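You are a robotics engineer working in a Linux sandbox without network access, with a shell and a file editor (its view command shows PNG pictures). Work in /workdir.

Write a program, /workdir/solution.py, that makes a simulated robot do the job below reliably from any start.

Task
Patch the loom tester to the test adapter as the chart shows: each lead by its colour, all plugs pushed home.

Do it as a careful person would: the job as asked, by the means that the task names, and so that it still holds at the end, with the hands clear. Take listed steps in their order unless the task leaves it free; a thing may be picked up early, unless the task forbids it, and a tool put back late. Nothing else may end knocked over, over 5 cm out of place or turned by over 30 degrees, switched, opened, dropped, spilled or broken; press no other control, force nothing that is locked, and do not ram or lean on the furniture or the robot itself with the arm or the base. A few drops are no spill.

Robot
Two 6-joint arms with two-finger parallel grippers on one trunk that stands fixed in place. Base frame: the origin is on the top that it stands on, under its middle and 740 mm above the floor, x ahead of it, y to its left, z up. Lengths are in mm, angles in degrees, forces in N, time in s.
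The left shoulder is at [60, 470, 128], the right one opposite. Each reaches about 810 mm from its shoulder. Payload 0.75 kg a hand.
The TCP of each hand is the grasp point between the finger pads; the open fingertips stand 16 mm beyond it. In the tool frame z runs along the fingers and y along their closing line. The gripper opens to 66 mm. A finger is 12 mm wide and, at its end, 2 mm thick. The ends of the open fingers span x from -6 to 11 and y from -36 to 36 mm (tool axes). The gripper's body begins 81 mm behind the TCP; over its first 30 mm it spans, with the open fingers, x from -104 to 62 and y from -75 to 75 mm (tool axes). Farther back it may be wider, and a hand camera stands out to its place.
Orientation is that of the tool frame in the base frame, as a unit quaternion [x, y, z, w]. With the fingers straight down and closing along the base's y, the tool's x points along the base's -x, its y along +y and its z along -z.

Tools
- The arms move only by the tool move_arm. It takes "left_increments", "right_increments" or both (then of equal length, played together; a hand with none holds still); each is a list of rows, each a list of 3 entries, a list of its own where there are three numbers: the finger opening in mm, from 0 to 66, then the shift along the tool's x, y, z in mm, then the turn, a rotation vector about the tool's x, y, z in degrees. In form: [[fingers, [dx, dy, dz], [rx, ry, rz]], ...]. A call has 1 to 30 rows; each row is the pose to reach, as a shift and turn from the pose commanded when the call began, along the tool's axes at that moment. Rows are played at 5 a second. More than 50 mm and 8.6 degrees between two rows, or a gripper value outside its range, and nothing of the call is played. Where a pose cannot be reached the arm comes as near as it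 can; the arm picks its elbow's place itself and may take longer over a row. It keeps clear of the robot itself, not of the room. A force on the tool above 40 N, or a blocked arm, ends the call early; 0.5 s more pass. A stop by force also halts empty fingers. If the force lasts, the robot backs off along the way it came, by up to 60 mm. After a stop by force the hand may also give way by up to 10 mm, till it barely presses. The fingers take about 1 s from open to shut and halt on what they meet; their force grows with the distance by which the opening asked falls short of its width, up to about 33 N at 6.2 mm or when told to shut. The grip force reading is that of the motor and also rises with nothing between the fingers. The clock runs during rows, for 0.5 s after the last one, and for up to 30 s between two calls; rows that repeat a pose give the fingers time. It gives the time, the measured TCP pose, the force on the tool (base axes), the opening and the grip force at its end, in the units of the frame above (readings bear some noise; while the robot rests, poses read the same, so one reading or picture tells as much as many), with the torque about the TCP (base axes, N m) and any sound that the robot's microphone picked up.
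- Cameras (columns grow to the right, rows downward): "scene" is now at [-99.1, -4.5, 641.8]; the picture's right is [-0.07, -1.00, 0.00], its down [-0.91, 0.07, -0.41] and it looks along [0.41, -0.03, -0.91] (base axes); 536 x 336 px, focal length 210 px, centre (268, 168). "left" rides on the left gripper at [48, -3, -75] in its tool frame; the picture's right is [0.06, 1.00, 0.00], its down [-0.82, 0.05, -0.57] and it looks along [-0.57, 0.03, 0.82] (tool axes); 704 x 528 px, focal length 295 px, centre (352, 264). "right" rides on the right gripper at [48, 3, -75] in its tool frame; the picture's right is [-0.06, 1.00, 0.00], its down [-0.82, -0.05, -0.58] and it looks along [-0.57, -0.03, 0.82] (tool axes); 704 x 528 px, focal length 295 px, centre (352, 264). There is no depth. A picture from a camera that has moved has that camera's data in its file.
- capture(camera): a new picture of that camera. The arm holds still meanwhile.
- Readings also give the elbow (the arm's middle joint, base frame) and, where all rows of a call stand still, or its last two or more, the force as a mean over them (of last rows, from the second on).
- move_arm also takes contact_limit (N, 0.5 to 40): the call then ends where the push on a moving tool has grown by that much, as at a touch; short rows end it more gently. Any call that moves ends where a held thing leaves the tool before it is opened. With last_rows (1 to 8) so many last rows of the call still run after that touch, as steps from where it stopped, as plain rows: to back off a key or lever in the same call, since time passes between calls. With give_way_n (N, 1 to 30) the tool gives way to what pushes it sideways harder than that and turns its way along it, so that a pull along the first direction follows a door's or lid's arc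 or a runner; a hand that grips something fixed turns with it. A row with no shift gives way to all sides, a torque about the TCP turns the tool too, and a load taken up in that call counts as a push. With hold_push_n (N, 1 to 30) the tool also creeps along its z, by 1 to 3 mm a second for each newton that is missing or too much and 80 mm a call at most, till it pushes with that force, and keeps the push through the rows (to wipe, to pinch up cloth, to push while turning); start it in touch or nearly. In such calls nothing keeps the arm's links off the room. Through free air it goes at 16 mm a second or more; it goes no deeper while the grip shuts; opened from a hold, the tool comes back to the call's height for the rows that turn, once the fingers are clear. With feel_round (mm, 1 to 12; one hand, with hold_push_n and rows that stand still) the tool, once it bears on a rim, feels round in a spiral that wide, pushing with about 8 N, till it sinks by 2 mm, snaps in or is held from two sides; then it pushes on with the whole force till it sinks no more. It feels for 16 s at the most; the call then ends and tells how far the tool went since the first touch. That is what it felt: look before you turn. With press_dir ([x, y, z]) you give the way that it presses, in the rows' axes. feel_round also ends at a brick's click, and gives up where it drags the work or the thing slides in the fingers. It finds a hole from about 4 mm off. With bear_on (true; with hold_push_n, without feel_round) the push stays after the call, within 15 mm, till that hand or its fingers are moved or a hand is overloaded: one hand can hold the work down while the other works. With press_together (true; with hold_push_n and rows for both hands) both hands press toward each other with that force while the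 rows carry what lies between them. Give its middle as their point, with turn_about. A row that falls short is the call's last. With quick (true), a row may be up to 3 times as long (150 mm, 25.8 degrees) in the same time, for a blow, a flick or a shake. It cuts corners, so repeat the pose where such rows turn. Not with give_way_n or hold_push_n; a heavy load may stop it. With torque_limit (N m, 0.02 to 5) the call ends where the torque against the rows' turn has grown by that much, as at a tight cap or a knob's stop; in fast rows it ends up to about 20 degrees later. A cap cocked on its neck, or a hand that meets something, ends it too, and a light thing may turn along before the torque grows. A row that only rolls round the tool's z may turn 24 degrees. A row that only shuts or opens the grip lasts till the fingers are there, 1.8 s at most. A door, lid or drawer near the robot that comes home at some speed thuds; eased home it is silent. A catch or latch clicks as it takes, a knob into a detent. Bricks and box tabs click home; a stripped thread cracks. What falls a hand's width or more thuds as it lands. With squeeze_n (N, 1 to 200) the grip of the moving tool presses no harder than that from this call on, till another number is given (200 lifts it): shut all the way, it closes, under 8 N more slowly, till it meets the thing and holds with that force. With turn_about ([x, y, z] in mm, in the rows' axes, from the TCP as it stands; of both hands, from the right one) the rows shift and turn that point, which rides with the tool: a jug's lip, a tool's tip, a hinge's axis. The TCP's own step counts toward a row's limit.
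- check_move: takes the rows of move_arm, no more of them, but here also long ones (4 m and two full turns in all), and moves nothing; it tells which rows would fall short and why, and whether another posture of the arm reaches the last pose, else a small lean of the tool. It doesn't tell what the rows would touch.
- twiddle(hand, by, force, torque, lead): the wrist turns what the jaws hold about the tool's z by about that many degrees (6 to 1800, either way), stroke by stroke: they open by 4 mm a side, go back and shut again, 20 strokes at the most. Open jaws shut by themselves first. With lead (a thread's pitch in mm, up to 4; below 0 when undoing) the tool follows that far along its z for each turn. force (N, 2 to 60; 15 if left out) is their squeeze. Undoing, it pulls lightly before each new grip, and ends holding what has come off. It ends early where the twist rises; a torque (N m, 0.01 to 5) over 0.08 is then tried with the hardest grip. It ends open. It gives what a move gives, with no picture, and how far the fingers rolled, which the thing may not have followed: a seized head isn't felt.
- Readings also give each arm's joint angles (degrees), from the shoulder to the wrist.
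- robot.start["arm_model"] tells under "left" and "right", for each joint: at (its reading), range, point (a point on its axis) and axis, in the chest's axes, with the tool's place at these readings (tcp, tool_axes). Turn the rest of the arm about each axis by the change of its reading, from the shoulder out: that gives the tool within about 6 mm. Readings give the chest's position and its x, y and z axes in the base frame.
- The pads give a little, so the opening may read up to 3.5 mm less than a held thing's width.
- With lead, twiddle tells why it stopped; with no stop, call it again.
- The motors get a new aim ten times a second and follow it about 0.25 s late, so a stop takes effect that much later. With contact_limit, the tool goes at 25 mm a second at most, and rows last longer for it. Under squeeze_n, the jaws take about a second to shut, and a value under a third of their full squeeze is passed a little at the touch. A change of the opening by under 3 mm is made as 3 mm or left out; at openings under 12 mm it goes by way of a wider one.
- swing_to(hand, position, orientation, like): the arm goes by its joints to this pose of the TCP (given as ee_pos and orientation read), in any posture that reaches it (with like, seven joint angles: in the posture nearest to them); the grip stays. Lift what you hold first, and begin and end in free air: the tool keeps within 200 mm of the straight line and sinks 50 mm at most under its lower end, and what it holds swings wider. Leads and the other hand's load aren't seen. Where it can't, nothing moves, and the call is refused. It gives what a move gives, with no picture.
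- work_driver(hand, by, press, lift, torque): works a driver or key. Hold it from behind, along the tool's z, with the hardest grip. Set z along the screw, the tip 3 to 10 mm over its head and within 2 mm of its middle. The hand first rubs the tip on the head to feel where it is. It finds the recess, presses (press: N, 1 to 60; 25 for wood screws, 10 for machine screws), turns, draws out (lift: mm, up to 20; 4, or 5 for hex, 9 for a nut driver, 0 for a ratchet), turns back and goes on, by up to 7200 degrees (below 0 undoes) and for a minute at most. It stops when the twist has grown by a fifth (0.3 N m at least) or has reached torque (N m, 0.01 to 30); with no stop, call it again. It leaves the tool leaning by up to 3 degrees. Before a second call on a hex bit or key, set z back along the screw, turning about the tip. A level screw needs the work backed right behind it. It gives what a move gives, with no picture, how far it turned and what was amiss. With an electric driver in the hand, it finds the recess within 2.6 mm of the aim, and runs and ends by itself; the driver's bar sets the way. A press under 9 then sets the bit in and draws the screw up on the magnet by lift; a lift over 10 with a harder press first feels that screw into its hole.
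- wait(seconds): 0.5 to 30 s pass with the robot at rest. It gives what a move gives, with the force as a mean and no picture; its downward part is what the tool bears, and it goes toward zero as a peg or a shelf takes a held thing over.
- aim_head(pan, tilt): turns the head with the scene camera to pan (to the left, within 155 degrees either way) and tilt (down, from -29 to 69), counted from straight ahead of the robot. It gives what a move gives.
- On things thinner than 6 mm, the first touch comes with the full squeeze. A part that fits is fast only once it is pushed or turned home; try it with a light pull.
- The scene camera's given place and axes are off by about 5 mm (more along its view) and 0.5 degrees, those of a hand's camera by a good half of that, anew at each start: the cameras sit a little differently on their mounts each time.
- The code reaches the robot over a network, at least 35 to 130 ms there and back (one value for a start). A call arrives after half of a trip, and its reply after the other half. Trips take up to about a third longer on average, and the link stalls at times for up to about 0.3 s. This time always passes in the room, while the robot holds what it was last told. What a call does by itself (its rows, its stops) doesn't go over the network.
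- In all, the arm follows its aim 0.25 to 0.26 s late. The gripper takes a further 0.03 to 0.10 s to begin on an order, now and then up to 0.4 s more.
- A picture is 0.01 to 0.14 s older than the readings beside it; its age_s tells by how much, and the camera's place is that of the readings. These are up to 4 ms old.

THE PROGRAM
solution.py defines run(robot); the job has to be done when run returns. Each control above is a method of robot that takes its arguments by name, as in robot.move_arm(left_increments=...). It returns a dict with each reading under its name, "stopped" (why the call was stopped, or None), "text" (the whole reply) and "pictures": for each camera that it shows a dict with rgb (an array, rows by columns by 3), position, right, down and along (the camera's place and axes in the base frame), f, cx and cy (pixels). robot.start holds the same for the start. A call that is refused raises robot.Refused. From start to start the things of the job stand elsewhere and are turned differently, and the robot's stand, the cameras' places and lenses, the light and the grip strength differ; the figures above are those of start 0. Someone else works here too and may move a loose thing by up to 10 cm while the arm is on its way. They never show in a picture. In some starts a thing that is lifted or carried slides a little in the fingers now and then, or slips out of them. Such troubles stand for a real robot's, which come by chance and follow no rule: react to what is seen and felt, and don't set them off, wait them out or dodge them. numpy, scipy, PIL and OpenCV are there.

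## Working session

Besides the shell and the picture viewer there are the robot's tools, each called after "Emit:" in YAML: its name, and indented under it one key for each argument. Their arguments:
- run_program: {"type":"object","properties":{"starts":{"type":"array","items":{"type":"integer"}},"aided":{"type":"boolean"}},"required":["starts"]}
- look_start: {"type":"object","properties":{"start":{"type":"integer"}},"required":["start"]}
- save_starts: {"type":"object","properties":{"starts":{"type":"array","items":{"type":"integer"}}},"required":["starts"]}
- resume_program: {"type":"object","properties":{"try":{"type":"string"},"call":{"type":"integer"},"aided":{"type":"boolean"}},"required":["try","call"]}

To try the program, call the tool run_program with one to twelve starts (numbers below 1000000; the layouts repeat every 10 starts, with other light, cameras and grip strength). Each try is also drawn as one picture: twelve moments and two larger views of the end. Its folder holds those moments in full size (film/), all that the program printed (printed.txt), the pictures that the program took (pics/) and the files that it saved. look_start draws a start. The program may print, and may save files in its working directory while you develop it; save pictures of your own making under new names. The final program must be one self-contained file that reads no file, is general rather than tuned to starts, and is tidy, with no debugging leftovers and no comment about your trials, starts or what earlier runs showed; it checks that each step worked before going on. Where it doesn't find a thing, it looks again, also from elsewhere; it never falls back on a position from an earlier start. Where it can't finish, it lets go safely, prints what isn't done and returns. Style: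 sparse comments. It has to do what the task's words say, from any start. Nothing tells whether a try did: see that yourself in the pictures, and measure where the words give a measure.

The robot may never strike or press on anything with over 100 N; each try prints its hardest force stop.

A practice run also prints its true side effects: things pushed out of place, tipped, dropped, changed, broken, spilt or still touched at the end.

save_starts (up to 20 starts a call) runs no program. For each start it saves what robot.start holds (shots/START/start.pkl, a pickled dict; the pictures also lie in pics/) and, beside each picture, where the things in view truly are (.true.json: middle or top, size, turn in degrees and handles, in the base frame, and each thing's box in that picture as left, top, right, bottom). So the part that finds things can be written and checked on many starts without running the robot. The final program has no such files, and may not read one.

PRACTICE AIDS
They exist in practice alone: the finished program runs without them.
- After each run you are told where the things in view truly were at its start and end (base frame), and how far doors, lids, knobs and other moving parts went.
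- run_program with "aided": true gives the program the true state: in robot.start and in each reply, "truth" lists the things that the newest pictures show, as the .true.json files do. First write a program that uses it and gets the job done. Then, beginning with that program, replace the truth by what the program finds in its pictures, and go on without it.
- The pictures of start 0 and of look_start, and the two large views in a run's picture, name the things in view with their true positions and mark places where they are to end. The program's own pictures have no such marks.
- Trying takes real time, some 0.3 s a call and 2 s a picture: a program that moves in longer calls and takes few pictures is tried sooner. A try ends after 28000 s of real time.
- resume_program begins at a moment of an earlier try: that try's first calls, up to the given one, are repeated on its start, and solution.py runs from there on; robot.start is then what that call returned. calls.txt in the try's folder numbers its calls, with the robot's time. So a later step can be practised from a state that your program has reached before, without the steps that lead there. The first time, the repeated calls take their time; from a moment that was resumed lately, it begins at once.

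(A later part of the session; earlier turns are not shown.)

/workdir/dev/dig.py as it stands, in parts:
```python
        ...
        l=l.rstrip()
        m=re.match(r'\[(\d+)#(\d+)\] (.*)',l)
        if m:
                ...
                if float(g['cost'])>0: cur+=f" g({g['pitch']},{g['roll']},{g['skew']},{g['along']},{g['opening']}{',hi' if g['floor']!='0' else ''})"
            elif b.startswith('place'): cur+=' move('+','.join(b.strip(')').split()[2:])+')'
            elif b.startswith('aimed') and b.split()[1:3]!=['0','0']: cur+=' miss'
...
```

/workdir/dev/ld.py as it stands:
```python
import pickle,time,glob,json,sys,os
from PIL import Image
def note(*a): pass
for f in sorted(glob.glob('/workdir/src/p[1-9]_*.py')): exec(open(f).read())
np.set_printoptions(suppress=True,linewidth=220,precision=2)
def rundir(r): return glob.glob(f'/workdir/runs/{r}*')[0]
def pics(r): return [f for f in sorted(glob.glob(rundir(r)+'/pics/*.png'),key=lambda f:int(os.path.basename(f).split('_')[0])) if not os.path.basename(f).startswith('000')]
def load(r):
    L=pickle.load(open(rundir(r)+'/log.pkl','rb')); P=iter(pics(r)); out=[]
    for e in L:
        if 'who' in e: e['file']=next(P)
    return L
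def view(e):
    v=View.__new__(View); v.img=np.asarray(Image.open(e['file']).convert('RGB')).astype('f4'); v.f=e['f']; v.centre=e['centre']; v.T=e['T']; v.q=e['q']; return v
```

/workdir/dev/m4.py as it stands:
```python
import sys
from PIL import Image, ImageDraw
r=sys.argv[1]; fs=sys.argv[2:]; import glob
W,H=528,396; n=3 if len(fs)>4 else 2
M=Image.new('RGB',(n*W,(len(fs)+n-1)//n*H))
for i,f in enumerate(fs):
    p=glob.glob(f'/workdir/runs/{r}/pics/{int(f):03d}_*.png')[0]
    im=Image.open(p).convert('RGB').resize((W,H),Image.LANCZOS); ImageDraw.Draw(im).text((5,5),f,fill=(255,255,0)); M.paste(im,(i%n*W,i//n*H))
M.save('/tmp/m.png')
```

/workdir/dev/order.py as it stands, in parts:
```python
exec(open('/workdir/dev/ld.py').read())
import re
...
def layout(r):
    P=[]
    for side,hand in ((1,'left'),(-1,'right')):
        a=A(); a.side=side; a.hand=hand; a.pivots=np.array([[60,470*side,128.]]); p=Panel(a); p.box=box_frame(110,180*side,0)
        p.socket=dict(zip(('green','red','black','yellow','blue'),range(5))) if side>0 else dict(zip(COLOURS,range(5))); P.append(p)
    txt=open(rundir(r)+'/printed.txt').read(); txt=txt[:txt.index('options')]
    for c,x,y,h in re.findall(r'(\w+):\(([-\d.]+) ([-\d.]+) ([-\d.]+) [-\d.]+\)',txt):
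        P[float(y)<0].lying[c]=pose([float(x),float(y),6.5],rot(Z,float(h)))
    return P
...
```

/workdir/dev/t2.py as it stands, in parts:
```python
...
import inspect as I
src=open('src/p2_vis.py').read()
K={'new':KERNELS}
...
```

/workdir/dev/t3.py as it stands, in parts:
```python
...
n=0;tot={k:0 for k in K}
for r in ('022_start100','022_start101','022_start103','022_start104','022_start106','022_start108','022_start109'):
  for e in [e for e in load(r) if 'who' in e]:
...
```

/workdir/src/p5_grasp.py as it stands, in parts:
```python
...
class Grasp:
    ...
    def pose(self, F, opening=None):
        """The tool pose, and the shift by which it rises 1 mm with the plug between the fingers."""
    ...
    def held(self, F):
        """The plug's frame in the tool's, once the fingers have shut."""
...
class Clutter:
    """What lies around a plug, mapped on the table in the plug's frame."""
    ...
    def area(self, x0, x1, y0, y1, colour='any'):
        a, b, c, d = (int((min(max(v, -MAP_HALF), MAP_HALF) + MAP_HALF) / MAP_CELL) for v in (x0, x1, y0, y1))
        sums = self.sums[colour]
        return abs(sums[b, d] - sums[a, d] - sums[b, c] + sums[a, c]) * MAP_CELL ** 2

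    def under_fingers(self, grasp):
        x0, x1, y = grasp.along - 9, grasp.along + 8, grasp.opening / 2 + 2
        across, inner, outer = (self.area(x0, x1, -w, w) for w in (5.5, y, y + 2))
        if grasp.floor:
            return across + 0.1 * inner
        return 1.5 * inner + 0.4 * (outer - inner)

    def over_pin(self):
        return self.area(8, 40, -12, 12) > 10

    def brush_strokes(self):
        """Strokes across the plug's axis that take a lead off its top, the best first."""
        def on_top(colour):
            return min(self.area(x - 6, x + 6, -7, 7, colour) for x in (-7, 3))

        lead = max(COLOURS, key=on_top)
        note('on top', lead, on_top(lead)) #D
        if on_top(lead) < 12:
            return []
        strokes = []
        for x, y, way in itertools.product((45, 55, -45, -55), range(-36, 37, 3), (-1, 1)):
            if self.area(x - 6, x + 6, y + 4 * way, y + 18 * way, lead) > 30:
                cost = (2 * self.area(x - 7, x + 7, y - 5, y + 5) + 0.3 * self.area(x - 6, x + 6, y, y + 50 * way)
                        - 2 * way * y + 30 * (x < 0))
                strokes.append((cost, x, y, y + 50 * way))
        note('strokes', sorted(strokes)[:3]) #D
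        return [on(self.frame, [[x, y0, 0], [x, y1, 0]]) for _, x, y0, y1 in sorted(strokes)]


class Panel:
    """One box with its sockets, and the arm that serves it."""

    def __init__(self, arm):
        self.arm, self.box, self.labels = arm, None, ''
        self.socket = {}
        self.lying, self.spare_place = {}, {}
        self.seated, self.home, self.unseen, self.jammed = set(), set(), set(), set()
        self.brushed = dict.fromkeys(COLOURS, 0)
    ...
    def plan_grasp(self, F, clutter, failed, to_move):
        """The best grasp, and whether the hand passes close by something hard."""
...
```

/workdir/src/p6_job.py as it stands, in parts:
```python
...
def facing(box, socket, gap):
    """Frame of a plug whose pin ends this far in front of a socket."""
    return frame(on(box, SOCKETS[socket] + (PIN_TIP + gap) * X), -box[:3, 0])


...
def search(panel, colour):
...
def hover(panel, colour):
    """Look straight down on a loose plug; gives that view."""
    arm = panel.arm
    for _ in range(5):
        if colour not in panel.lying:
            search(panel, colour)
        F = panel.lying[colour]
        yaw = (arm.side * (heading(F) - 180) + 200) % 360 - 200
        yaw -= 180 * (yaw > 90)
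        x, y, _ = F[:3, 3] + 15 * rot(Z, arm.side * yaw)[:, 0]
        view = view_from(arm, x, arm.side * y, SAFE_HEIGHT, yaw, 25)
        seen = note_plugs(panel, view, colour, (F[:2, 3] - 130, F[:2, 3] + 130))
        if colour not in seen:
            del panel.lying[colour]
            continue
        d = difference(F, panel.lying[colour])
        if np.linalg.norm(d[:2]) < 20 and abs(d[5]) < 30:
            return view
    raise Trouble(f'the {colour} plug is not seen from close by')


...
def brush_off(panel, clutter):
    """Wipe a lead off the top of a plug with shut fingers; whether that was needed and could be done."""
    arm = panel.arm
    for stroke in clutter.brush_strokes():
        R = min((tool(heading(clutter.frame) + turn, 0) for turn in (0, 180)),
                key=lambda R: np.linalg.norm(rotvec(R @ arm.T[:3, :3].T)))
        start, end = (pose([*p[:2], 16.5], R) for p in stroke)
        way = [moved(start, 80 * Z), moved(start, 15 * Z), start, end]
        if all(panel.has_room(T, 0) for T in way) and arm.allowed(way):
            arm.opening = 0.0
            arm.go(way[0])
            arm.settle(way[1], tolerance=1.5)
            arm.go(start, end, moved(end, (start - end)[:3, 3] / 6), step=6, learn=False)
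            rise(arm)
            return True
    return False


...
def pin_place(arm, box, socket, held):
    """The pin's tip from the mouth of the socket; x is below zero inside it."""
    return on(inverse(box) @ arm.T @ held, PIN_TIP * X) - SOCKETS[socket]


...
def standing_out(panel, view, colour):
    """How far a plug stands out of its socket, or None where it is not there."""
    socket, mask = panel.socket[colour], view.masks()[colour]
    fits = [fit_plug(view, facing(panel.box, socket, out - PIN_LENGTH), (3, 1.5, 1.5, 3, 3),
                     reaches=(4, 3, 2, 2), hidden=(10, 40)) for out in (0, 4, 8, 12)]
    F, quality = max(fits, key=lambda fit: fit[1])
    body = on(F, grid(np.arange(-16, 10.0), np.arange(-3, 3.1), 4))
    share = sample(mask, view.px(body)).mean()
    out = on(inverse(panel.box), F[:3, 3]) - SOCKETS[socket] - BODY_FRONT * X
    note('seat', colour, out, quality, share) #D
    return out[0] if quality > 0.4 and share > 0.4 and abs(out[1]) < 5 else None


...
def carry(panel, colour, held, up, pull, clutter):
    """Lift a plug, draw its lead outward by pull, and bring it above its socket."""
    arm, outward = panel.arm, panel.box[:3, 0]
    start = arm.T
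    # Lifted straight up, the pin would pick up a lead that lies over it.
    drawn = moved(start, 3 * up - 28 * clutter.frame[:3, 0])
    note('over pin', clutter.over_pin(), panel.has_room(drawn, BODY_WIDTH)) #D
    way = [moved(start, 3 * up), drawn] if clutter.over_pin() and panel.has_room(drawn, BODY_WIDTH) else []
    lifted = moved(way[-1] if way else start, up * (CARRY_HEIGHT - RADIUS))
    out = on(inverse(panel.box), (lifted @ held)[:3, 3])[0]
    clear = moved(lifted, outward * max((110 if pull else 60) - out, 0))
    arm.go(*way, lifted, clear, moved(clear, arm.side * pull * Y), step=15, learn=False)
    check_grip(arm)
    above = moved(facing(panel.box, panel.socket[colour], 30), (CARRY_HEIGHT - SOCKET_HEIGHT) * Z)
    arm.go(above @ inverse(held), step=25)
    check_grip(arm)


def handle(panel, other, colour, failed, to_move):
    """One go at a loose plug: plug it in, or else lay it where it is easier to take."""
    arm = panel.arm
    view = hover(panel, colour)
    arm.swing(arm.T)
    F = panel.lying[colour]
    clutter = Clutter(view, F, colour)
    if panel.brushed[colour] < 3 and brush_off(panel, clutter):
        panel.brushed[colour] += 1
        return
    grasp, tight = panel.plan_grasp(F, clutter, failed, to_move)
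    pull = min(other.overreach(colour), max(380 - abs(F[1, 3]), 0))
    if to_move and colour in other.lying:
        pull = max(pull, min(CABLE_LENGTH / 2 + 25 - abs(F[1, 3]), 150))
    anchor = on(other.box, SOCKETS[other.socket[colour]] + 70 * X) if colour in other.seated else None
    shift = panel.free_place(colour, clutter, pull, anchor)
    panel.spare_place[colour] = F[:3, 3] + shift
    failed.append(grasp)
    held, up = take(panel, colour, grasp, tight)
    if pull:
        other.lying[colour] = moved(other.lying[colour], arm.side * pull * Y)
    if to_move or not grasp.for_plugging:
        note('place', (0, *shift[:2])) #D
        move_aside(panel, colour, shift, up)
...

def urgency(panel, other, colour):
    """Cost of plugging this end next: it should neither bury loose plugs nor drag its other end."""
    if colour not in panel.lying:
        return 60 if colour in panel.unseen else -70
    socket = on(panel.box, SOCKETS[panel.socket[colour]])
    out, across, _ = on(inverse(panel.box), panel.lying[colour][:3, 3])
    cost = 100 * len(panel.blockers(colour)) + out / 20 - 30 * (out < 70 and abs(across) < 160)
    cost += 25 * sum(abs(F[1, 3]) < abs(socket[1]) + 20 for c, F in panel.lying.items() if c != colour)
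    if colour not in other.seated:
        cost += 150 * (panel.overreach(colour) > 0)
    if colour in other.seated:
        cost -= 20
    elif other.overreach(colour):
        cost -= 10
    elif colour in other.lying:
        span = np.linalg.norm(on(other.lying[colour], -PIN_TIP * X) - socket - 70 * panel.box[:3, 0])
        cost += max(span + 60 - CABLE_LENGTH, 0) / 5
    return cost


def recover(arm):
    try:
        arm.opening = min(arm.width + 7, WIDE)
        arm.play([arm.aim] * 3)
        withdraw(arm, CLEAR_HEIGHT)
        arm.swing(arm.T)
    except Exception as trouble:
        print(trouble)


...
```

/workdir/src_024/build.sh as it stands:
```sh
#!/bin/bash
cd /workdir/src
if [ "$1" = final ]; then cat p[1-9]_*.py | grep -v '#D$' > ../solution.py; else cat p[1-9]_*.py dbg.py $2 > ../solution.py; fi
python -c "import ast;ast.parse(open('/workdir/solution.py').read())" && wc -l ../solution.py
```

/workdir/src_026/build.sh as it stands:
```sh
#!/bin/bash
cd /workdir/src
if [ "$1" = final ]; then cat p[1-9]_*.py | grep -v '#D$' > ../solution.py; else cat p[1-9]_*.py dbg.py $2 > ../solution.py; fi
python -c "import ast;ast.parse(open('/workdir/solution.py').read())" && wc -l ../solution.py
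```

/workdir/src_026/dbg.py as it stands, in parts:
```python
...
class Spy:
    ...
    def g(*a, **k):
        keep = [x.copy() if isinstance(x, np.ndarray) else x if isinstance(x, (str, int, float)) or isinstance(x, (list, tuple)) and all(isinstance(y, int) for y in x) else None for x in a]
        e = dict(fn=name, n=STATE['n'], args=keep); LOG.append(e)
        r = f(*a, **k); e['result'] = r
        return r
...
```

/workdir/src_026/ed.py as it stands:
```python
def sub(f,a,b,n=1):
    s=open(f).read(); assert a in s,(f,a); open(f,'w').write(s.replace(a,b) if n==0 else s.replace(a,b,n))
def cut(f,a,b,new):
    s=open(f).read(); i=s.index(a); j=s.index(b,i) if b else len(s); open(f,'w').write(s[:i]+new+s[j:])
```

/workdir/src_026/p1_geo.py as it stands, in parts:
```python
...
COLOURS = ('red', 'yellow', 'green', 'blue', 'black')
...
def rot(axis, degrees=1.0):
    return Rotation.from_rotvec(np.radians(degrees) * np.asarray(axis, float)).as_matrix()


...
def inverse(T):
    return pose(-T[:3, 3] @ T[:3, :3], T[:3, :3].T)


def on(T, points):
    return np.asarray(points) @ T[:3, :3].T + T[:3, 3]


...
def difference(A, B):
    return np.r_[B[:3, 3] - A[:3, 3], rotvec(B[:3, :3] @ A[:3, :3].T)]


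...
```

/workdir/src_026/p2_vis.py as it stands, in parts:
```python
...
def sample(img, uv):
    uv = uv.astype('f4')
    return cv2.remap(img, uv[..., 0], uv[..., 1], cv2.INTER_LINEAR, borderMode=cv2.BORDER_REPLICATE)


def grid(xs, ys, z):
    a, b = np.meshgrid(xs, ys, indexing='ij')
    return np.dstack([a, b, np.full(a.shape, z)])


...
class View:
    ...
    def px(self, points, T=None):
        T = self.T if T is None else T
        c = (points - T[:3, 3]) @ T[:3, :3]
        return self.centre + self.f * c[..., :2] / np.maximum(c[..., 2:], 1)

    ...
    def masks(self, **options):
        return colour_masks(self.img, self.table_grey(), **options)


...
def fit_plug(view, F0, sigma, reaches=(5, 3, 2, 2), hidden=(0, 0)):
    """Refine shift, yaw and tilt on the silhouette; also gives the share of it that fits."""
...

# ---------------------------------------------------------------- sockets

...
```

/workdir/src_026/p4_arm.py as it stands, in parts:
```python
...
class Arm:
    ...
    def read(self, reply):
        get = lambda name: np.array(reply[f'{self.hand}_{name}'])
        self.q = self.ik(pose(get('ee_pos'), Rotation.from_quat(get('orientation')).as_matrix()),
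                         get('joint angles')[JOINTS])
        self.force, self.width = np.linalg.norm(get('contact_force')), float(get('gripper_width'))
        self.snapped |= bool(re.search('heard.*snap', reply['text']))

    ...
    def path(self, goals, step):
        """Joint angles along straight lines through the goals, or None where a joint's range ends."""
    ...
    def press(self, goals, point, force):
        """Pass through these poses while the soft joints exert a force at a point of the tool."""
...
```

```bash
cd /workdir; cat > dev/brush.py <<'E'
exec(open('/workdir/dev/ld.py').read())
import re
from multiprocessing import Pool
N=[]
def note(*a): N.append(a)
def one(name):
    L=[e for e in load(name) if 'who' in e]; txt=open(rundir(name)+'/printed.txt').read(); out=[]
    for a,b in zip(L,L[1:]):
        if b['who'].startswith('take') and a['who'].endswith('hover'):
            m=re.search(r'\[%d#\d+\] plugs .*?%s:\(([-\d.]+) ([-\d.]+) ([-\d.]+)'%(a['n'],a['colour']),txt)
            x,y,h=map(float,m.groups()); v=view(a); c=Clutter(v,pose([x,y,6.5],rot(Z,h)),a['colour']); N.clear(); s=c.brush_strokes()
            tile=None
            if N[0][2]>=8:
                im=v.img.astype('u1').copy()
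                if s:
                    p=v.px(s[0]).astype(int); cv2.arrowedLine(im,tuple(p[0].tolist()),tuple(p[1].tolist()),(255,0,255),1)
                u=v.px(np.array([x,y,6.5])).astype(int); tile=cv2.getRectSubPix(im,(240,240),(float(u[0]),float(u[1])))
                cv2.putText(tile,f"{name[-7:]} {a['n']} {N[0][1]} {N[0][2]:.0f}",(3,12),0,.45,(255,255,255))
            out.append((name,a['n'],N[0][1:],len(s),c.over_pin(),tile))
    return out
names=[os.path.basename(d) for r in sys.argv[1:] for d in sorted(glob.glob(f'/workdir/runs/{r}*'))]
R=[o for r in Pool(4).map(one,names) for o in r]
print(len(R),'over pin',sum(o[4] for o in R),'brush',sum(o[3]>0 for o in R))
T=[o[5] for o in R if o[5] is not None][:24]
while len(T)%6: T.append(0*T[0])
Image.fromarray(np.vstack([np.hstack(T[i:i+6]) for i in range(0,len(T),6)])).save('/tmp/m.png')
E
python dev/brush.py 027 022 023 024
```

```text
multiprocessing.pool.RemoteTraceback: 
"""
Traceback (most recent call last):
  File "/workdir/dev/brush.py", line 11, in one
    x,y,h=map(float,m.groups()); v=view(a); c=Clutter(v,pose([x,y,6.5],rot(Z,h)),a['colour']); N.clear(); s=c.brush_strokes()
                    ^^^^^^^^
AttributeError: 'NoneType' object has no attribute 'groups'
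"""

The above exception was the direct cause of the following exception:

Traceback (most recent call last):
  File "/workdir/dev/brush.py", line 22, in <module>
    R=[o for r in Pool(4).map(one,names) for o in r]
                  ~~~~~~~~~~~^^^^^^^^^^^
AttributeError: 'NoneType' object has no attribute 'groups'
```

View /tmp/m.png

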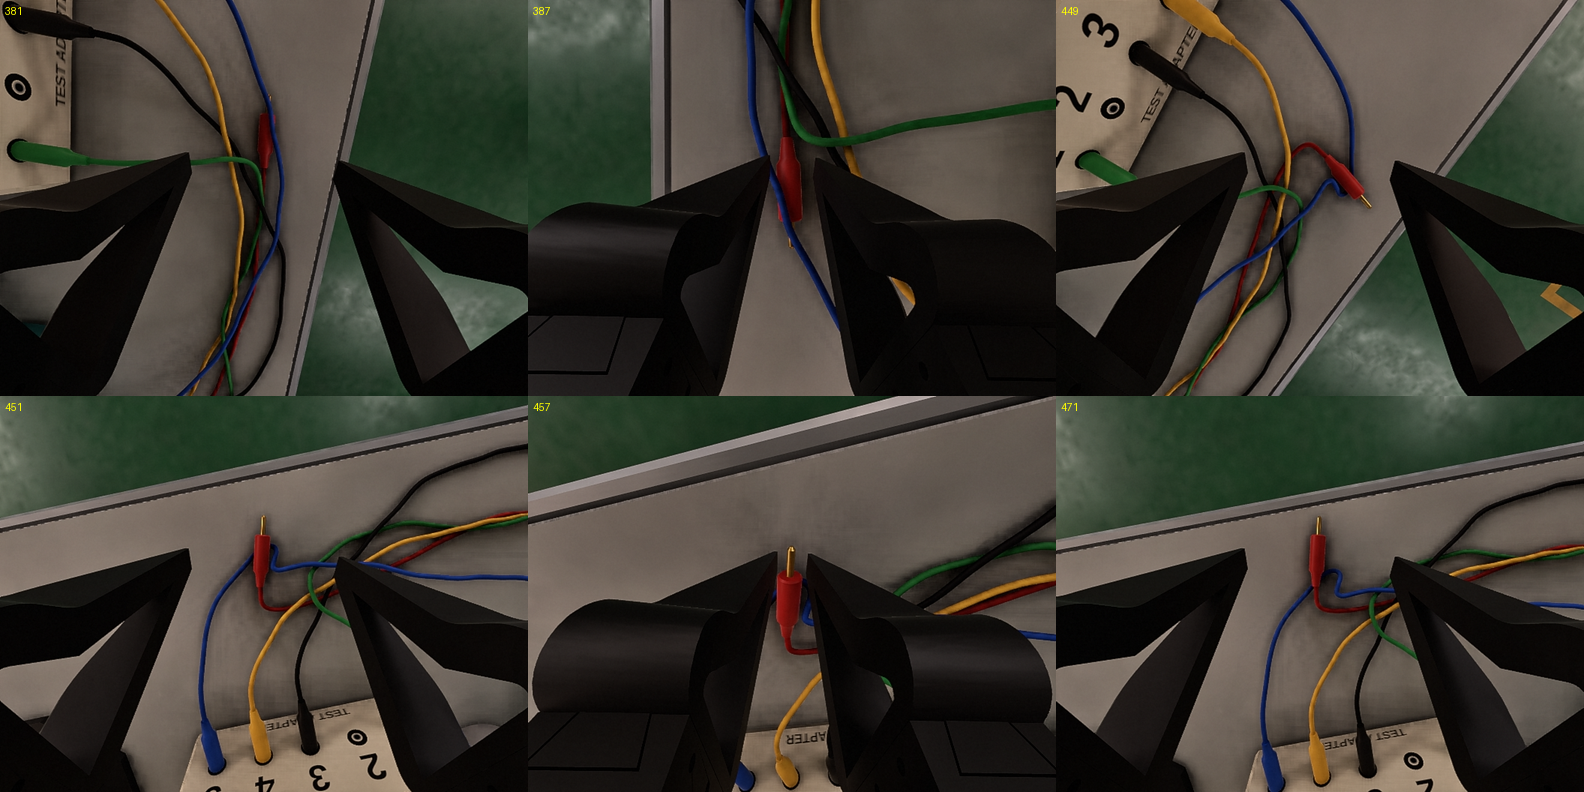

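```bash
cd /workdir; sed -i "s/^            x,y,h=map/            if not m: continue\n            x,y,h=map/" dev/brush.py; python dev/brush.py 027 022 023 024 2>&1 | tail -3; python -c "
from PIL import Image; print(Image.open('/tmp/m.png').size)"
```

```text
355 over pin 73 brush 4
(1440, 480)
```

View /tmp/m.png

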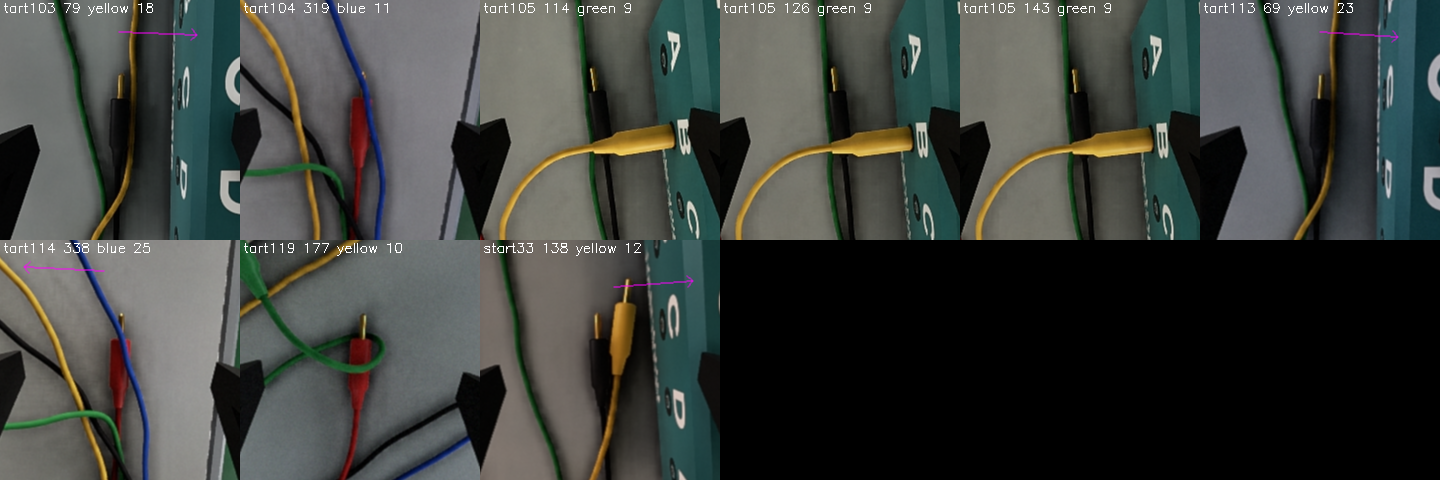

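```bash
cd /workdir/src; cat > /tmp/e.py <<'E'
exec(open('ed.py').read())
f='p5_grasp.py'
cut(f,'    def brush_strokes(self):','class Panel:','''    def brush_strokes(self):
        """Strokes across the plug's axis that take a lead off its top, the best first."""
        cover, lead = max((self.area(-35, 30, -7, 7, c), c) for c in COLOURS)
        side = 1 if self.area(-35, 13, 0, 15, lead) > self.area(-35, 13, -15, 0, lead) else -1
        note('on top', lead, cover, side) #D
        strokes = []
        for x, y in itertools.product((45, 55, -45, -55), range(-39, 20, 3)):
            start, end = side * y, side * (38 + max(y, 0))
            if cover > 35 and self.area(x - 6, x + 6, start + 4 * side, start + 18 * side, lead) > 30:
                cost = (2 * self.area(x - 7, x + 7, start - 5, start + 5) + 0.3 * self.area(x - 6, x + 6, start, end)
                        + 0.5 * abs(end - start) + 40 * (x < 0))
                strokes.append((cost, x, start, end))
        note('strokes', sorted(strokes)[:3]) #D
        return [on(self.frame, [[x, start, 0], [x, end, 0]]) for _, x, start, end in sorted(strokes)[:6]]


''')
f='p6_job.py'
sub(f,'''    if panel.brushed[colour] < 3 and brush_off(panel, clutter):
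        panel.brushed[colour] += 1
        return
    grasp, tight = panel.plan_grasp(F, clutter, failed, to_move)
''','''    grasp, tight = panel.plan_grasp(F, clutter, failed, to_move)
    clean = grasp.for_plugging and not grasp.floor and clutter.under_fingers(grasp) < 10
    if not clean and panel.brushed[colour] < 2 and brush_off(panel, clutter):
        panel.brushed[colour] += 1
        return
''')
E
python /tmp/e.py; cd ..; python - <<'E'
s=open('dev/brush.py').read()
s=s.replace("            if N[0][2]>=8:","""            g=[l for l in txt.splitlines() if ' grasp {' in l and a['n']<int(l[1:l.index('#')])<b['n']][-1]
            clean='for_plugging:True' in g and 'floor:0 ' in g and float(g.split()[-1])<10
            if clean: s=[]
            if N[0][2]>=35 and not clean:""")
open('dev/brush.py','w').write(s)
E
python dev/brush.py 027 022 023 024 2>&1 | tail -3
```

```text
355 over pin 73 brush 27
```

View /tmp/m.png

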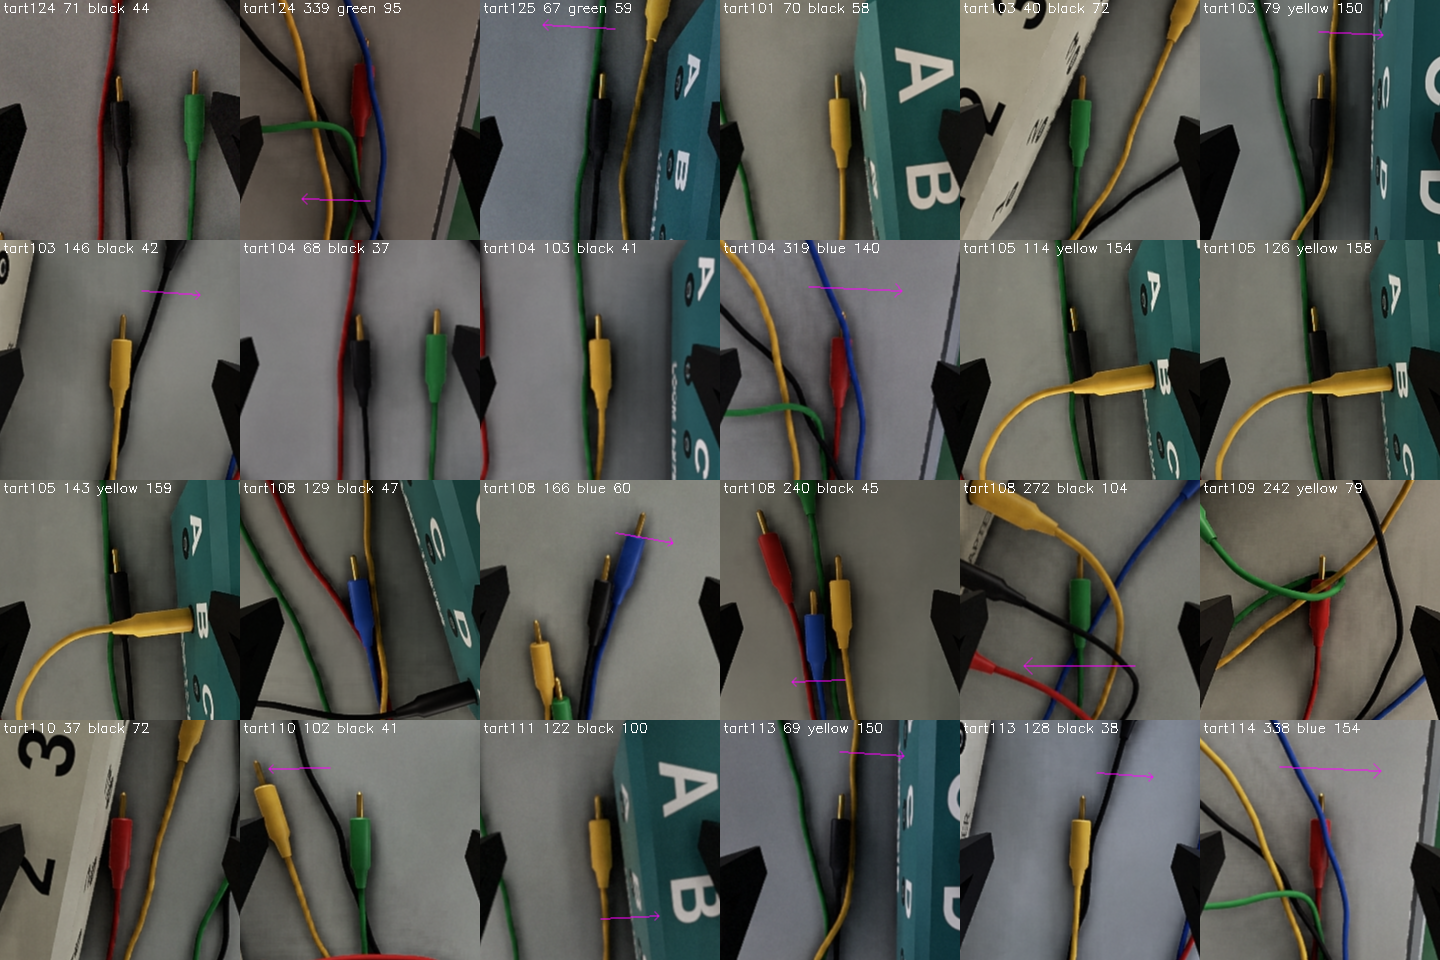

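```bash
cd /workdir/src; cat > /tmp/e.py <<'E'
exec(open('ed.py').read())
f='p5_grasp.py'
sub(f,'''    def brush_strokes(self):
        """Strokes across the plug's axis that take a lead off its top, the best first."""
        cover, lead = max((self.area(-35, 30, -7, 7, c), c) for c in COLOURS)
''','''    def brush_strokes(self, leads):
        """Strokes across the plug's axis that take one of these leads off its top, the best first."""
        cover, lead = max(((self.area(-20, 30, -7, 7, c), c) for c in leads), default=(0, None))
        if cover < 70:
            return []
''')
sub(f,'if cover > 35 and self.area(x - 6','if self.area(x - 6')
sub(f,'''self.area(-35, 13, 0, 15, lead) > self.area(-35, 13, -15, 0, lead)''','''self.area(-20, 13, 0, 15, lead) > self.area(-20, 13, -15, 0, lead)''')
f='p6_job.py'
sub(f,'clutter.brush_strokes()','clutter.brush_strokes(panel.seated)')
sub(f,'"""Wipe a lead off','"""Wipe a seated lead off')
sub(f,'''        if colour not in seen:
            del panel.lying[colour]
            continue
''','''        if seen.get(colour, 0) < 1.7:
            # A lead over the pin hides which way the plug points.
            still, quality = fit_plug(view, F, (4, 4, 1, 8, 1.5))
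            note('still', difference(F, still), quality, colour_share(view, still, colour)) #D
            if quality > 0.45 and colour_share(view, still, colour) > 0.55:
                panel.lying[colour] = still
            elif colour not in seen:
                del panel.lying[colour]
                continue
''')
sub(f,'''    socket, mask = panel.socket[colour], view.masks()[colour]
''','''    socket = panel.socket[colour]
''')
sub(f,'''    body = on(F, grid(np.arange(-16, 10.0), np.arange(-3, 3.1), 4))
    share = sample(mask, view.px(body)).mean()
''','''    share = colour_share(view, F, colour)
''')
sub('p2_vis.py','''# ---------------------------------------------------------------- sockets''','''def colour_share(view, F, colour):
    body = on(F, grid(np.arange(-16, 10.0), np.arange(-3, 3.1), 4))
    return sample(view.masks()[colour], view.px(body)).mean()


# ---------------------------------------------------------------- sockets''')
E
python /tmp/e.py; cd ..; cat > /tmp/t.py <<'E'
exec(open('/workdir/dev/ld.py').read())
import re
def note(*a): print('   ',a)
for name in ('027_start124','022_start104','023_start114'):
    L=[e for e in load(name) if 'who' in e]; txt=open(rundir(name)+'/printed.txt').read()
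    k=txt.index('=== next left red'); n0=int(re.findall(r'\[(\d+)#',txt[:k])[-1])
    prev=[m for m in re.findall(r'red:\(([-\d.]+) ([-\d.]+) ([-\d.]+) ([-\d.]+)',txt[:k]) if float(m[1])>0]; print(name,prev[-3:])
    x,y,h,_=map(float,prev[-1]); F=pose([x,y,6.5],rot(Z,h)); e=[e for e in L if e['n']>n0][0]; v=view(e)
    S,q=fit_plug(v,F,(4,4,1,8,1.5)); print(difference(F,S),q,colour_share(v,S,'red'))
    Clutter(v,S,'red').brush_strokes({'blue','green','black','yellow'})
E
python /tmp/t.py
```

```text
027_start124 [('264.13', '143.30', '85.27', '2.23'), ('264.27', '142.87', '89.54', '2.13'), ('265.60', '141.25', '93.73', '1.82')]
[-1.35 -0.74  0.1  -0.64 -0.05  0.73] 0.7091808319091797 0.9061858
    ('on top', 'blue', np.float64(154.5), -1)
    ('strokes', [(np.float64(49.525), 45, 24, -38), (np.float64(50.125), 55, 27, -38), (np.float64(51.025), 45, 27, -38)])
022_start104 [('262.57', '142.93', '88.08', '1.81'), ('263.91', '142.75', '85.30', '2.20'), ('263.72', '141.29', '93.36', '2.07')]
[ 0.4  -0.7  -0.05 -0.59 -0.04  0.15] 0.6679776906967163 0.93208295
    ('on top', 'blue', np.float64(149.25), -1)
    ('strokes', [(np.float64(49.45), 45, 21, -38), (np.float64(49.45), 45, 24, -38), (np.float64(50.2), 55, 27, -38)])
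023_start114 [('264.18', '143.28', '85.12', '2.22'), ('264.24', '143.27', '85.63', '2.07'), ('264.22', '143.11', '89.22', '2.08')]
[ 0.2  -1.04 -0.17 -0.44  0.    0.8 ] 0.737864077091217 0.83011156
    ('on top', 'blue', np.float64(153.0), -1)
    ('strokes', [(np.float64(50.325), 45, 27, -38), (np.float64(51.325), 45, 30, -38), (np.float64(52.75), 55, 33, -38)])
```

```bash
cd /workdir/src; python - <<'E'
s=open('../src_026/p6_job.py').read()
u=s[s.index('def urgency('):s.index('def recover(')]
open('x3.py','w').write('\n'+u+'''
FAKE={(1,'yellow'):1,(-1,'black'):3}
_push=push
def push(arm,box,socket,held):
    k=(arm.side,STATE['colour'])
    if FAKE.get(k,0)>0:
        FAKE[k]-=1; note('FAKE jam',k)
        gap=pin_place(arm,box,socket,held)[0]
        if gap>-8: arm.press([facing(box,socket,gap-1)@pose(0,rot(X,t))@inverse(held) for t in (7,-7,0)],held[:3,3],-8*box[:3,0])
        note('fake end',pin_place(arm,box,socket,held),arm.snapped)
        return arm.snapped
    return _push(arm,box,socket,held)
''')
s=open('../dev/dig.py').read()
s=s.replace("            elif b.startswith('place')","""            elif b.startswith('strokes ('): cur+=' BRUSH'+(b[8:30] if len(b)>12 else '-none')
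            elif b.startswith('over pin True'): cur+=' draw' if b.endswith('True') else ' nodraw'
            elif b.startswith('FAKE'): cur+=' FAKE'
            elif b.startswith('still'): cur+=' still'
            elif b.startswith('place')""")
open('../dev/dig.py','w').write(s)
E
./build.sh x x3.py
```

```text
1607 ../solution.py
```

Emit:
run_program:
  starts: [124,114,104,125]
  aided: true

```text
start 124: the program ran to its end; ended at 984 s after 708 calls; force stops 0; side effects: none; picture: runs/029_start124/film.png
truly, at the start (base frame, mm): red patch lead middle [248.0, -151.0, 2.0]; red plug middle [225.0, -449.0, 7.0], turned -4.0 degrees; red plug middle [271.0, 148.0, 7.0], turned -7.0 degrees; yellow patch lead middle [158.0, 70.0, 3.0]; yellow plug middle [159.0, -228.0, 6.0], turned 0.0 degrees; yellow plug middle [153.0, 369.0, 6.0], turned -178.0 degrees; green patch lead middle [185.0, -55.0, 4.0]; green plug middle [174.0, -350.0, 6.0], turned -177.0 degrees; green plug middle [206.0, 240.0, 6.0], turned 3.0 degrees; blue patch lead middle [311.0, 67.0, 2.0]; blue plug middle [308.0, -232.0, 7.0], turned -2.0 degrees; blue plug middle [315.0, 366.0, 7.0], turned 179.0 degrees; black patch lead middle [188.0, -62.0, 4.0]; black plug middle [223.0, -359.0, 6.0], turned -175.0 degrees
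truly, at the end (base frame, mm): red patch lead middle [241.0, -52.0, 19.0]; red plug middle [123.0, -260.0, 45.0], turned 86.0 degrees; red plug middle [123.0, 140.0, 45.0], turned -88.0 degrees; yellow patch lead middle [222.0, 7.0, 18.0]; yellow plug middle [123.0, -220.0, 45.0], turned 90.0 degrees; yellow plug middle [123.0, 220.0, 45.0], turned 89.0 degrees; green patch lead middle [215.0, -11.0, 23.0]; green plug middle [123.0, -180.0, 45.0], turned 91.0 degrees; green plug middle [123.0, 100.0, 45.0], turned -89.0 degrees; blue patch lead middle [241.0, 50.0, 18.0]; blue plug middle [123.0, -140.0, 45.0], turned -91.0 degrees; blue plug middle [123.0, 260.0, 45.0], turned 85.0 degrees; black patch lead middle [200.0, 15.0, 20.0]; black plug middle [123.0, -100.0, 45.0], turned 89.0 degrees; black plug middle [123.0, 180.0, 45.0], turned -89.0 degrees

start 114: the program ran to its end; ended at 1101 s after 766 calls; force stops 17, the hardest at 61 N; side effects: none; picture: runs/029_start114/film.png
truly, at the start (base frame, mm): red patch lead middle [248.0, -151.0, 2.0]; red plug middle [225.0, -449.0, 7.0], turned -4.0 degrees; red plug middle [271.0, 148.0, 7.0], turned -7.0 degrees; yellow patch lead middle [158.0, 70.0, 3.0]; yellow plug middle [159.0, -228.0, 6.0], turned 0.0 degrees; yellow plug middle [153.0, 369.0, 6.0], turned -178.0 degrees; green patch lead middle [185.0, -55.0, 4.0]; green plug middle [174.0, -350.0, 6.0], turned -177.0 degrees; green plug middle [206.0, 240.0, 6.0], turned 3.0 degrees; blue patch lead middle [311.0, 67.0, 2.0]; blue plug middle [308.0, -232.0, 7.0], turned -2.0 degrees; blue plug middle [315.0, 366.0, 7.0], turned 179.0 degrees; black patch lead middle [188.0, -62.0, 4.0]; black plug middle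 [223.0, -359.0, 6.0], turned -175.0 degrees
truly, at the end (base frame, mm): red patch lead middle [232.0, -65.0, 16.0]; red plug middle [123.0, -260.0, 45.0], turned 91.0 degrees; red plug middle [123.0, 140.0, 45.0], turned 90.0 degrees; yellow patch lead middle [220.0, 13.0, 20.0]; yellow plug middle [123.0, -220.0, 45.0], turned 92.0 degrees; yellow plug middle [123.0, 220.0, 45.0], turned 90.0 degrees; green patch lead middle [218.0, 27.0, 38.0]; green plug middle [123.0, -180.0, 45.0], turned -92.0 degrees; green plug middle [124.0, 100.0, 45.0], turned 88.0 degrees; blue patch lead middle [242.0, 55.0, 17.0]; blue plug middle [123.0, -140.0, 45.0], turned 90.0 degrees; blue plug middle [123.0, 260.0, 45.0], turned 88.0 degrees; black patch lead middle [234.0, 28.0, 19.0]; black plug middle [123.0, -100.0, 45.0], turned 90.0 degrees; black plug middle [123.0, 180.0, 45.0], turned 90.0 degrees

start 104: the program ran to its end; ended at 810 s after 555 calls; force stops 0; side effects: none; picture: runs/029_start104/film.png
truly, at the start (base frame, mm): red patch lead middle [248.0, -151.0, 2.0]; red plug middle [225.0, -449.0, 7.0], turned -4.0 degrees; red plug middle [271.0, 148.0, 7.0], turned -7.0 degrees; yellow patch lead middle [158.0, 70.0, 3.0]; yellow plug middle [159.0, -228.0, 6.0], turned 0.0 degrees; yellow plug middle [153.0, 369.0, 6.0], turned -178.0 degrees; green patch lead middle [185.0, -55.0, 4.0]; green plug middle [174.0, -350.0, 6.0], turned -177.0 degrees; green plug middle [206.0, 240.0, 6.0], turned 3.0 degrees; blue patch lead middle [311.0, 67.0, 2.0]; blue plug middle [308.0, -232.0, 7.0], turned -2.0 degrees; blue plug middle [315.0, 366.0, 7.0], turned 179.0 degrees; black patch lead middle [188.0, -62.0, 4.0];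 black plug middle [223.0, -359.0, 6.0], turned -175.0 degrees
truly, at the end (base frame, mm): red patch lead middle [241.0, -52.0, 19.0]; red plug middle [123.0, -260.0, 45.0], turned 86.0 degrees; red plug middle [123.0, 140.0, 45.0], turned 89.0 degrees; yellow patch lead middle [222.0, 7.0, 19.0]; yellow plug middle [123.0, -220.0, 45.0], turned 90.0 degrees; yellow plug middle [123.0, 220.0, 45.0], turned -89.0 degrees; green patch lead middle [207.0, -18.0, 20.0]; green plug middle [123.0, -180.0, 45.0], turned -91.0 degrees; green plug middle [123.0, 100.0, 45.0], turned -89.0 degrees; blue patch lead middle [239.0, 47.0, 17.0]; blue plug middle [123.0, -140.0, 45.0], turned -112.0 degrees; blue plug middle [123.0, 260.0, 45.0], turned 88.0 degrees; black patch lead middle [203.0, -3.0, 24.0]; black plug middle [123.0, -100.0, 45.0], turned 90.0 degrees; black plug middle [123.0, 180.0, 45.0], turned -89.0 degrees

start 125: the program ran to its end; ended at 893 s after 582 calls; force stops 0; side effects: none; picture: runs/029_start125/film.png
truly, at the start (base frame, mm): red patch lead middle [254.0, -86.0, 3.0]; red plug middle [258.0, -384.0, 6.0], turned 177.0 degrees; red plug middle [300.0, 204.0, 7.0], turned -19.0 degrees; yellow patch lead middle [121.0, -24.0, 3.0]; green patch lead middle [168.0, -46.0, 2.0]; green plug middle [150.0, -345.0, 7.0], turned 177.0 degrees; green plug middle [186.0, 252.0, 7.0], turned -4.0 degrees; blue patch lead middle [287.0, 73.0, 2.0]; blue plug middle [292.0, -224.0, 7.0], turned 178.0 degrees; blue plug middle [274.0, 371.0, 7.0], turned -179.0 degrees; black patch lead middle [148.0, 58.0, 3.0]; black plug middle [148.0, -241.0, 6.0], turned 0.0 degrees; black plug middle [157.0, 356.0, 6.0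], turned 177.0 degrees
truly, at the end (base frame, mm): red patch lead middle [233.0, -45.0, 19.0]; red plug middle [123.0, -260.0, 45.0], turned -92.0 degrees; red plug middle [123.0, 140.0, 45.0], turned 89.0 degrees; yellow patch lead middle [228.0, 4.0, 17.0]; yellow plug middle [123.0, -220.0, 45.0], turned 91.0 degrees; yellow plug middle [123.0, 220.0, 45.0], turned 89.0 degrees; green patch lead middle [213.0, -9.0, 17.0]; green plug middle [123.0, -180.0, 45.0], turned -91.0 degrees; green plug middle [123.0, 100.0, 45.0], turned -86.0 degrees; blue patch lead middle [233.0, 65.0, 20.0]; blue plug middle [123.0, -140.0, 45.0], turned 99.0 degrees; blue plug middle [123.0, 260.0, 45.0], turned 89.0 degrees; black patch lead middle [237.0, -8.0, 18.0]; black plug middle [123.0, -100.0, 45.0], turned 88.0 degrees; black plug middle [123.0, 180.0, 45.0], turned -88.0 degrees
```

```bash
cd /workdir; python dev/dig.py 029
```

```text
029_start104 32:Lbla g(30,29,0,-10,24) F11 | 62:Rbla g(30,0,0,-3,17,hi) draw FAKE !!it does not snap in | 95:Ryel pull37 g(0,-8,0,26,14) move(120.00,-37.46) | 115:Rbla draw FAKE seat(4.5,0.93,1.0) FAKE !!it does not go home | 166:Lgre pull28 g(30,15,0,-3,24) F12 | 202:Rgre g(30,-29,0,-3,24) F11 | 240:Lyel g(30,15,8,-3,24) FAKE !!it does not snap in | 275:Rbla g(30,0,0,1,24) F13 | 316:Rblu F11 | 349:Lblu F13 | 389:Lred pull122 g(30,0,0,-3,17,hi) BRUSH((75.28 -45 -12 -50) ( | 398:Lyel g(30,8,0,1,24) F11 | 433:Ryel F11 | 466:Lred pull122 F12 | 499:Rred F12 | final | All ten plugs are home. | calls 555 robot s 809.6 cpu 82
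029_start114 32:Lbla g(30,29,0,-7,24) STOP !!the left arm was stopped in row 7 (left hand): the held thing left the | 49:Lbla still | 53:Ryel pull46 g(0,0,0,-3,24,hi) move(40.00,-61.08) | 71:Lgre pull25 F11 | 101:Rgre g(30,-15,0,-3,24) F15 | 137:Rbla g(30,0,0,-7,17) draw FAKE !!it does not snap in | 167:Lbla g(0,15,0,26,10) move(45,60) | 186:Lyel g(30,15,0,-3,24) FAKE !!it does not snap in | 217:Rblu F11 | 247:Lblu F11 | 279:Rbla FAKE seat(4.0,1.0,0.91) FAKE !!it does not go home | 328:Lred pull123 g(30,0,0,-10,20,hi) BRUSH((50.95 45 27 -38) (52 | 338:Lyel g(30,0,0,7,24) move(15,0) | 354:Ryel g(30,-8,0,-3,24) F10 | 384:Lyel g(30,0,0,1,20) miss F11 | 422:Rbla g(30,0,0,1,24) F11 | 454:Lbla F13 | 492:Lred pull123 g(0,0,0,26,14) BRUSH((129.95 -55 -33 38) ( | 501:Lred pull123 still !!the red plug is not found | 525:Lred pull123 still still | 549:Lred pull123 still g(30,0,0,7,17,hi) STOP !!the left arm was stopped in row 2 (left hand): the held thing left the | 564:Lred pull123 still g(30,0,0,-10,17,hi) draw STOP STOP !!the left arm was stopped in row 5 (left hand): the force on the tool p | 584:Rred STOP !!the left arm was stopped in row 3 (left hand): the force on the tool p | 587:Rred STOP !!the left arm was stopped in row 3 (left hand): the force on the tool p | 590:Rred STOP !!the left arm was stopped in row 3 (left hand): the force on the tool p | 593:Rred STOP !!the left arm was stopped in row 3 (left hand): the force on the tool p | 596:Rred STOP !!the left arm was stopped in row 3 (left hand): the force on the tool p | 599:Rred STOP !!the left arm was stopped in row 3 (left hand): the force on the tool p | 602:Rred STOP !!the left arm was stopped in row 3 (left hand): the force on the tool p | 605:Lred STOP !!the left arm was stopped in row 2 (left hand): the force on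 the tool p | 620:Rred STOP !!the left arm was stopped in row 4 (left hand): the force on the tool p | 623:Lred g(30,0,0,1,24) STOP !!the left arm was stopped in row 3 (left hand): the force on the tool p | 634:Rred STOP !!the left arm was stopped in row 4 (left hand): the force on the tool p | 637:Lred g(30,0,0,-7,24) STOP !!the left arm was stopped in row 2 (left hand): the force on the tool p | 650:Rred STOP !!the left arm was stopped in row 5 (left hand): the force on the tool p | 653:Lred g(10,0,0,-10,24) !!the left arm does not get to its place | 666:Rred STOP !!the left arm was stopped in row 4 (left hand): the force on the tool p | 669:Lred g(30,0,0,7,24) STOP !!the left arm was stopped in row 2 (left hand): the force on the tool p | 679:Rred F11 | 711:Lred wide F11 | final | All ten plugs are home. | calls 766 robot s 1101.3 cpu 114
029_start124 32:Lbla g(30,29,0,1,24) F10 | 68:Rbla g(30,0,0,-3,17,hi) draw FAKE !!it does not snap in | 105:Ryel pull38 g(0,-8,0,26,10) move(125.00,-38.19) | 125:Rbla g(30,0,0,-7,24) draw FAKE seat(4.6,0.96,1.0) FAKE !!it does not go home | 176:Lgre pull27 g(30,15,0,-3,24) F12 | 217:Rgre g(0,0,0,26,14) move(40,0) | 236:Lyel g(30,15,8,-3,24) FAKE !!it does not snap in | 267:Rgre g(30,-8,0,-7,24) wide F11 | 306:Rbla F11 | 342:Rblu wide miss miss F11 | 399:Lblu wide !!the plug sits badly in the fingers | 425:Lblu g(30,0,0,1,24) F12 | 455:Lred pull124 still g(30,0,0,-10,17,hi) BRUSH((76.83 -45 -12 -50) ( | 466:Lyel g(30,0,0,-7,24) F11 | 499:Ryel g(30,0,0,-3,24,hi) F12 | 540:Lred pull124 g(30,0,0,1,24) miss miss miss miss miss miss F12 | 634:Rred miss miss F12 | final | All ten plugs are home. | calls 708 robot s 983.5 cpu 86
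029_start125 38:Rbla pull37 still g(0,0,0,-3,17,hi) move(50.00,-52.15) | 59:Lbla g(30,29,0,-3,24) F11 | 96:Ryel g(0,-15,0,26,14) move(110,-40) | 116:Lyel g(25,29,0,1,24) FAKE !!it does not snap in | 154:Rbla g(30,-8,0,-7,17) draw FAKE !!it does not snap in | 187:Lgre pull25 g(30,8,0,-3,24) F12 | 225:Rgre g(30,-29,0,-10,24) F13 | 262:Rbla wide FAKE seat(4.8,1.0,0.95) FAKE !!it does not go home | 311:Rblu F11 | 342:Lblu F15 | 378:Rred F13 | 414:Lred F11 | 452:Ryel g(30,0,0,1,24) F12 | 486:Lyel F15 | 520:Rbla g(30,-15,0,1,24) F10 | final | All ten plugs are home. | calls 582 robot s 892.7 cpu 88
```

```bash
cd /workdir; python - <<'E'
exec(open('dev/ld.py').read())
L=[e for e in load('029_start114') if 'who' in e]
sel=[e for e in L if 328<e['n']<340 or 492<e['n']<505 or 549<e['n']<630]
print([(e['n'],e['who'][:9],os.path.basename(e['file'])[:3]) for e in sel])
E
sed -n '/^\[564#/,/^\[605#/p' runs/029_start114/printed.txt | grep -v options | cut -c1-150 | head -24
```

```text
[(331, 'view_from', '374'), (494, 'view_from', '543'), (503, 'view_from', '553'), (551, 'view_from', '603'), (556, 'take/hand', '608'), (566, 'view_from', '618'), (571, 'take/hand', '623'), (607, 'view_from', '660'), (609, 'view_from', '662'), (625, 'view_from', '678')]
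[564#93] === next left red () 122.84
[566#94] plugs {red:(239.01 113.17 -90.98 1.42)}
[566#94] still [ 0.8  0.5  0.  -0.3  0.   5.1] 0.52 0.73
[568#94] grasp {pitch:30 roll:0 skew:0 along:-10 opening:17 floor:3.50 width:11.40 for_plugging:True cost:16.10} 79.55 32.74 63.45
[570#94] settle 0 1.38
[571#95] near [ 0.  -0.4  0.5 -1.3  0.1  3. ] 0.50
      truth [248.0, 150.0, 7.0] 91
[574#95] settle 2 0.45
[575#95] down [-0.3  0.   2.4 -0.1  0.  -0.2]
[578#95] shut [ 1.5 -1.7  2.6 -0.3 -0.1  0.2] 11.50
      truth [249.0, 148.0, 7.0] 92
[578#95] over pin True True
   [579] move_arm: stopped in row 19 (left hand): the force on the tool passed its limit at 40 N (the readings are from after the
   [581] move_arm: stopped in row 5 (left hand): the force on the tool passed its limit at 40 N (the readings are from after the 
red plug, left side: the left arm was stopped in row 5 (left hand): the force on the tool passed its limit at 40 N (the readings are from after the st
[584#95] === next right red () 0
   [585] move_arm: stopped in row 3 (left hand): the force on the tool passed its limit at 46 N (the readings are from after the 
red plug, right side: the left arm was stopped in row 3 (left hand): the force on the tool passed its limit at 46 N (the readings are from after the s
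[587#95] === next right red () 0
   [588] move_arm: stopped in row 3 (left hand): the force on the tool passed its limit at 54 N (the readings are from after the 
red plug, right side: the left arm was stopped in row 3 (left hand): the force on the tool passed its limit at 54 N (the readings are from after the s
[590#95] === next right red () 0
   [591] move_arm: stopped in row 3 (left hand): the force on the tool passed its limit at 59 N (the readings are from after the 
red plug, right side: the left arm was stopped in row 3 (left hand): the force on the tool passed its limit at 59 N (the readings are from after the s
```

```bash
cd /workdir; python dev/m4.py 029_start114 374 543 553 618 660 678
```

```text
(no output)
```

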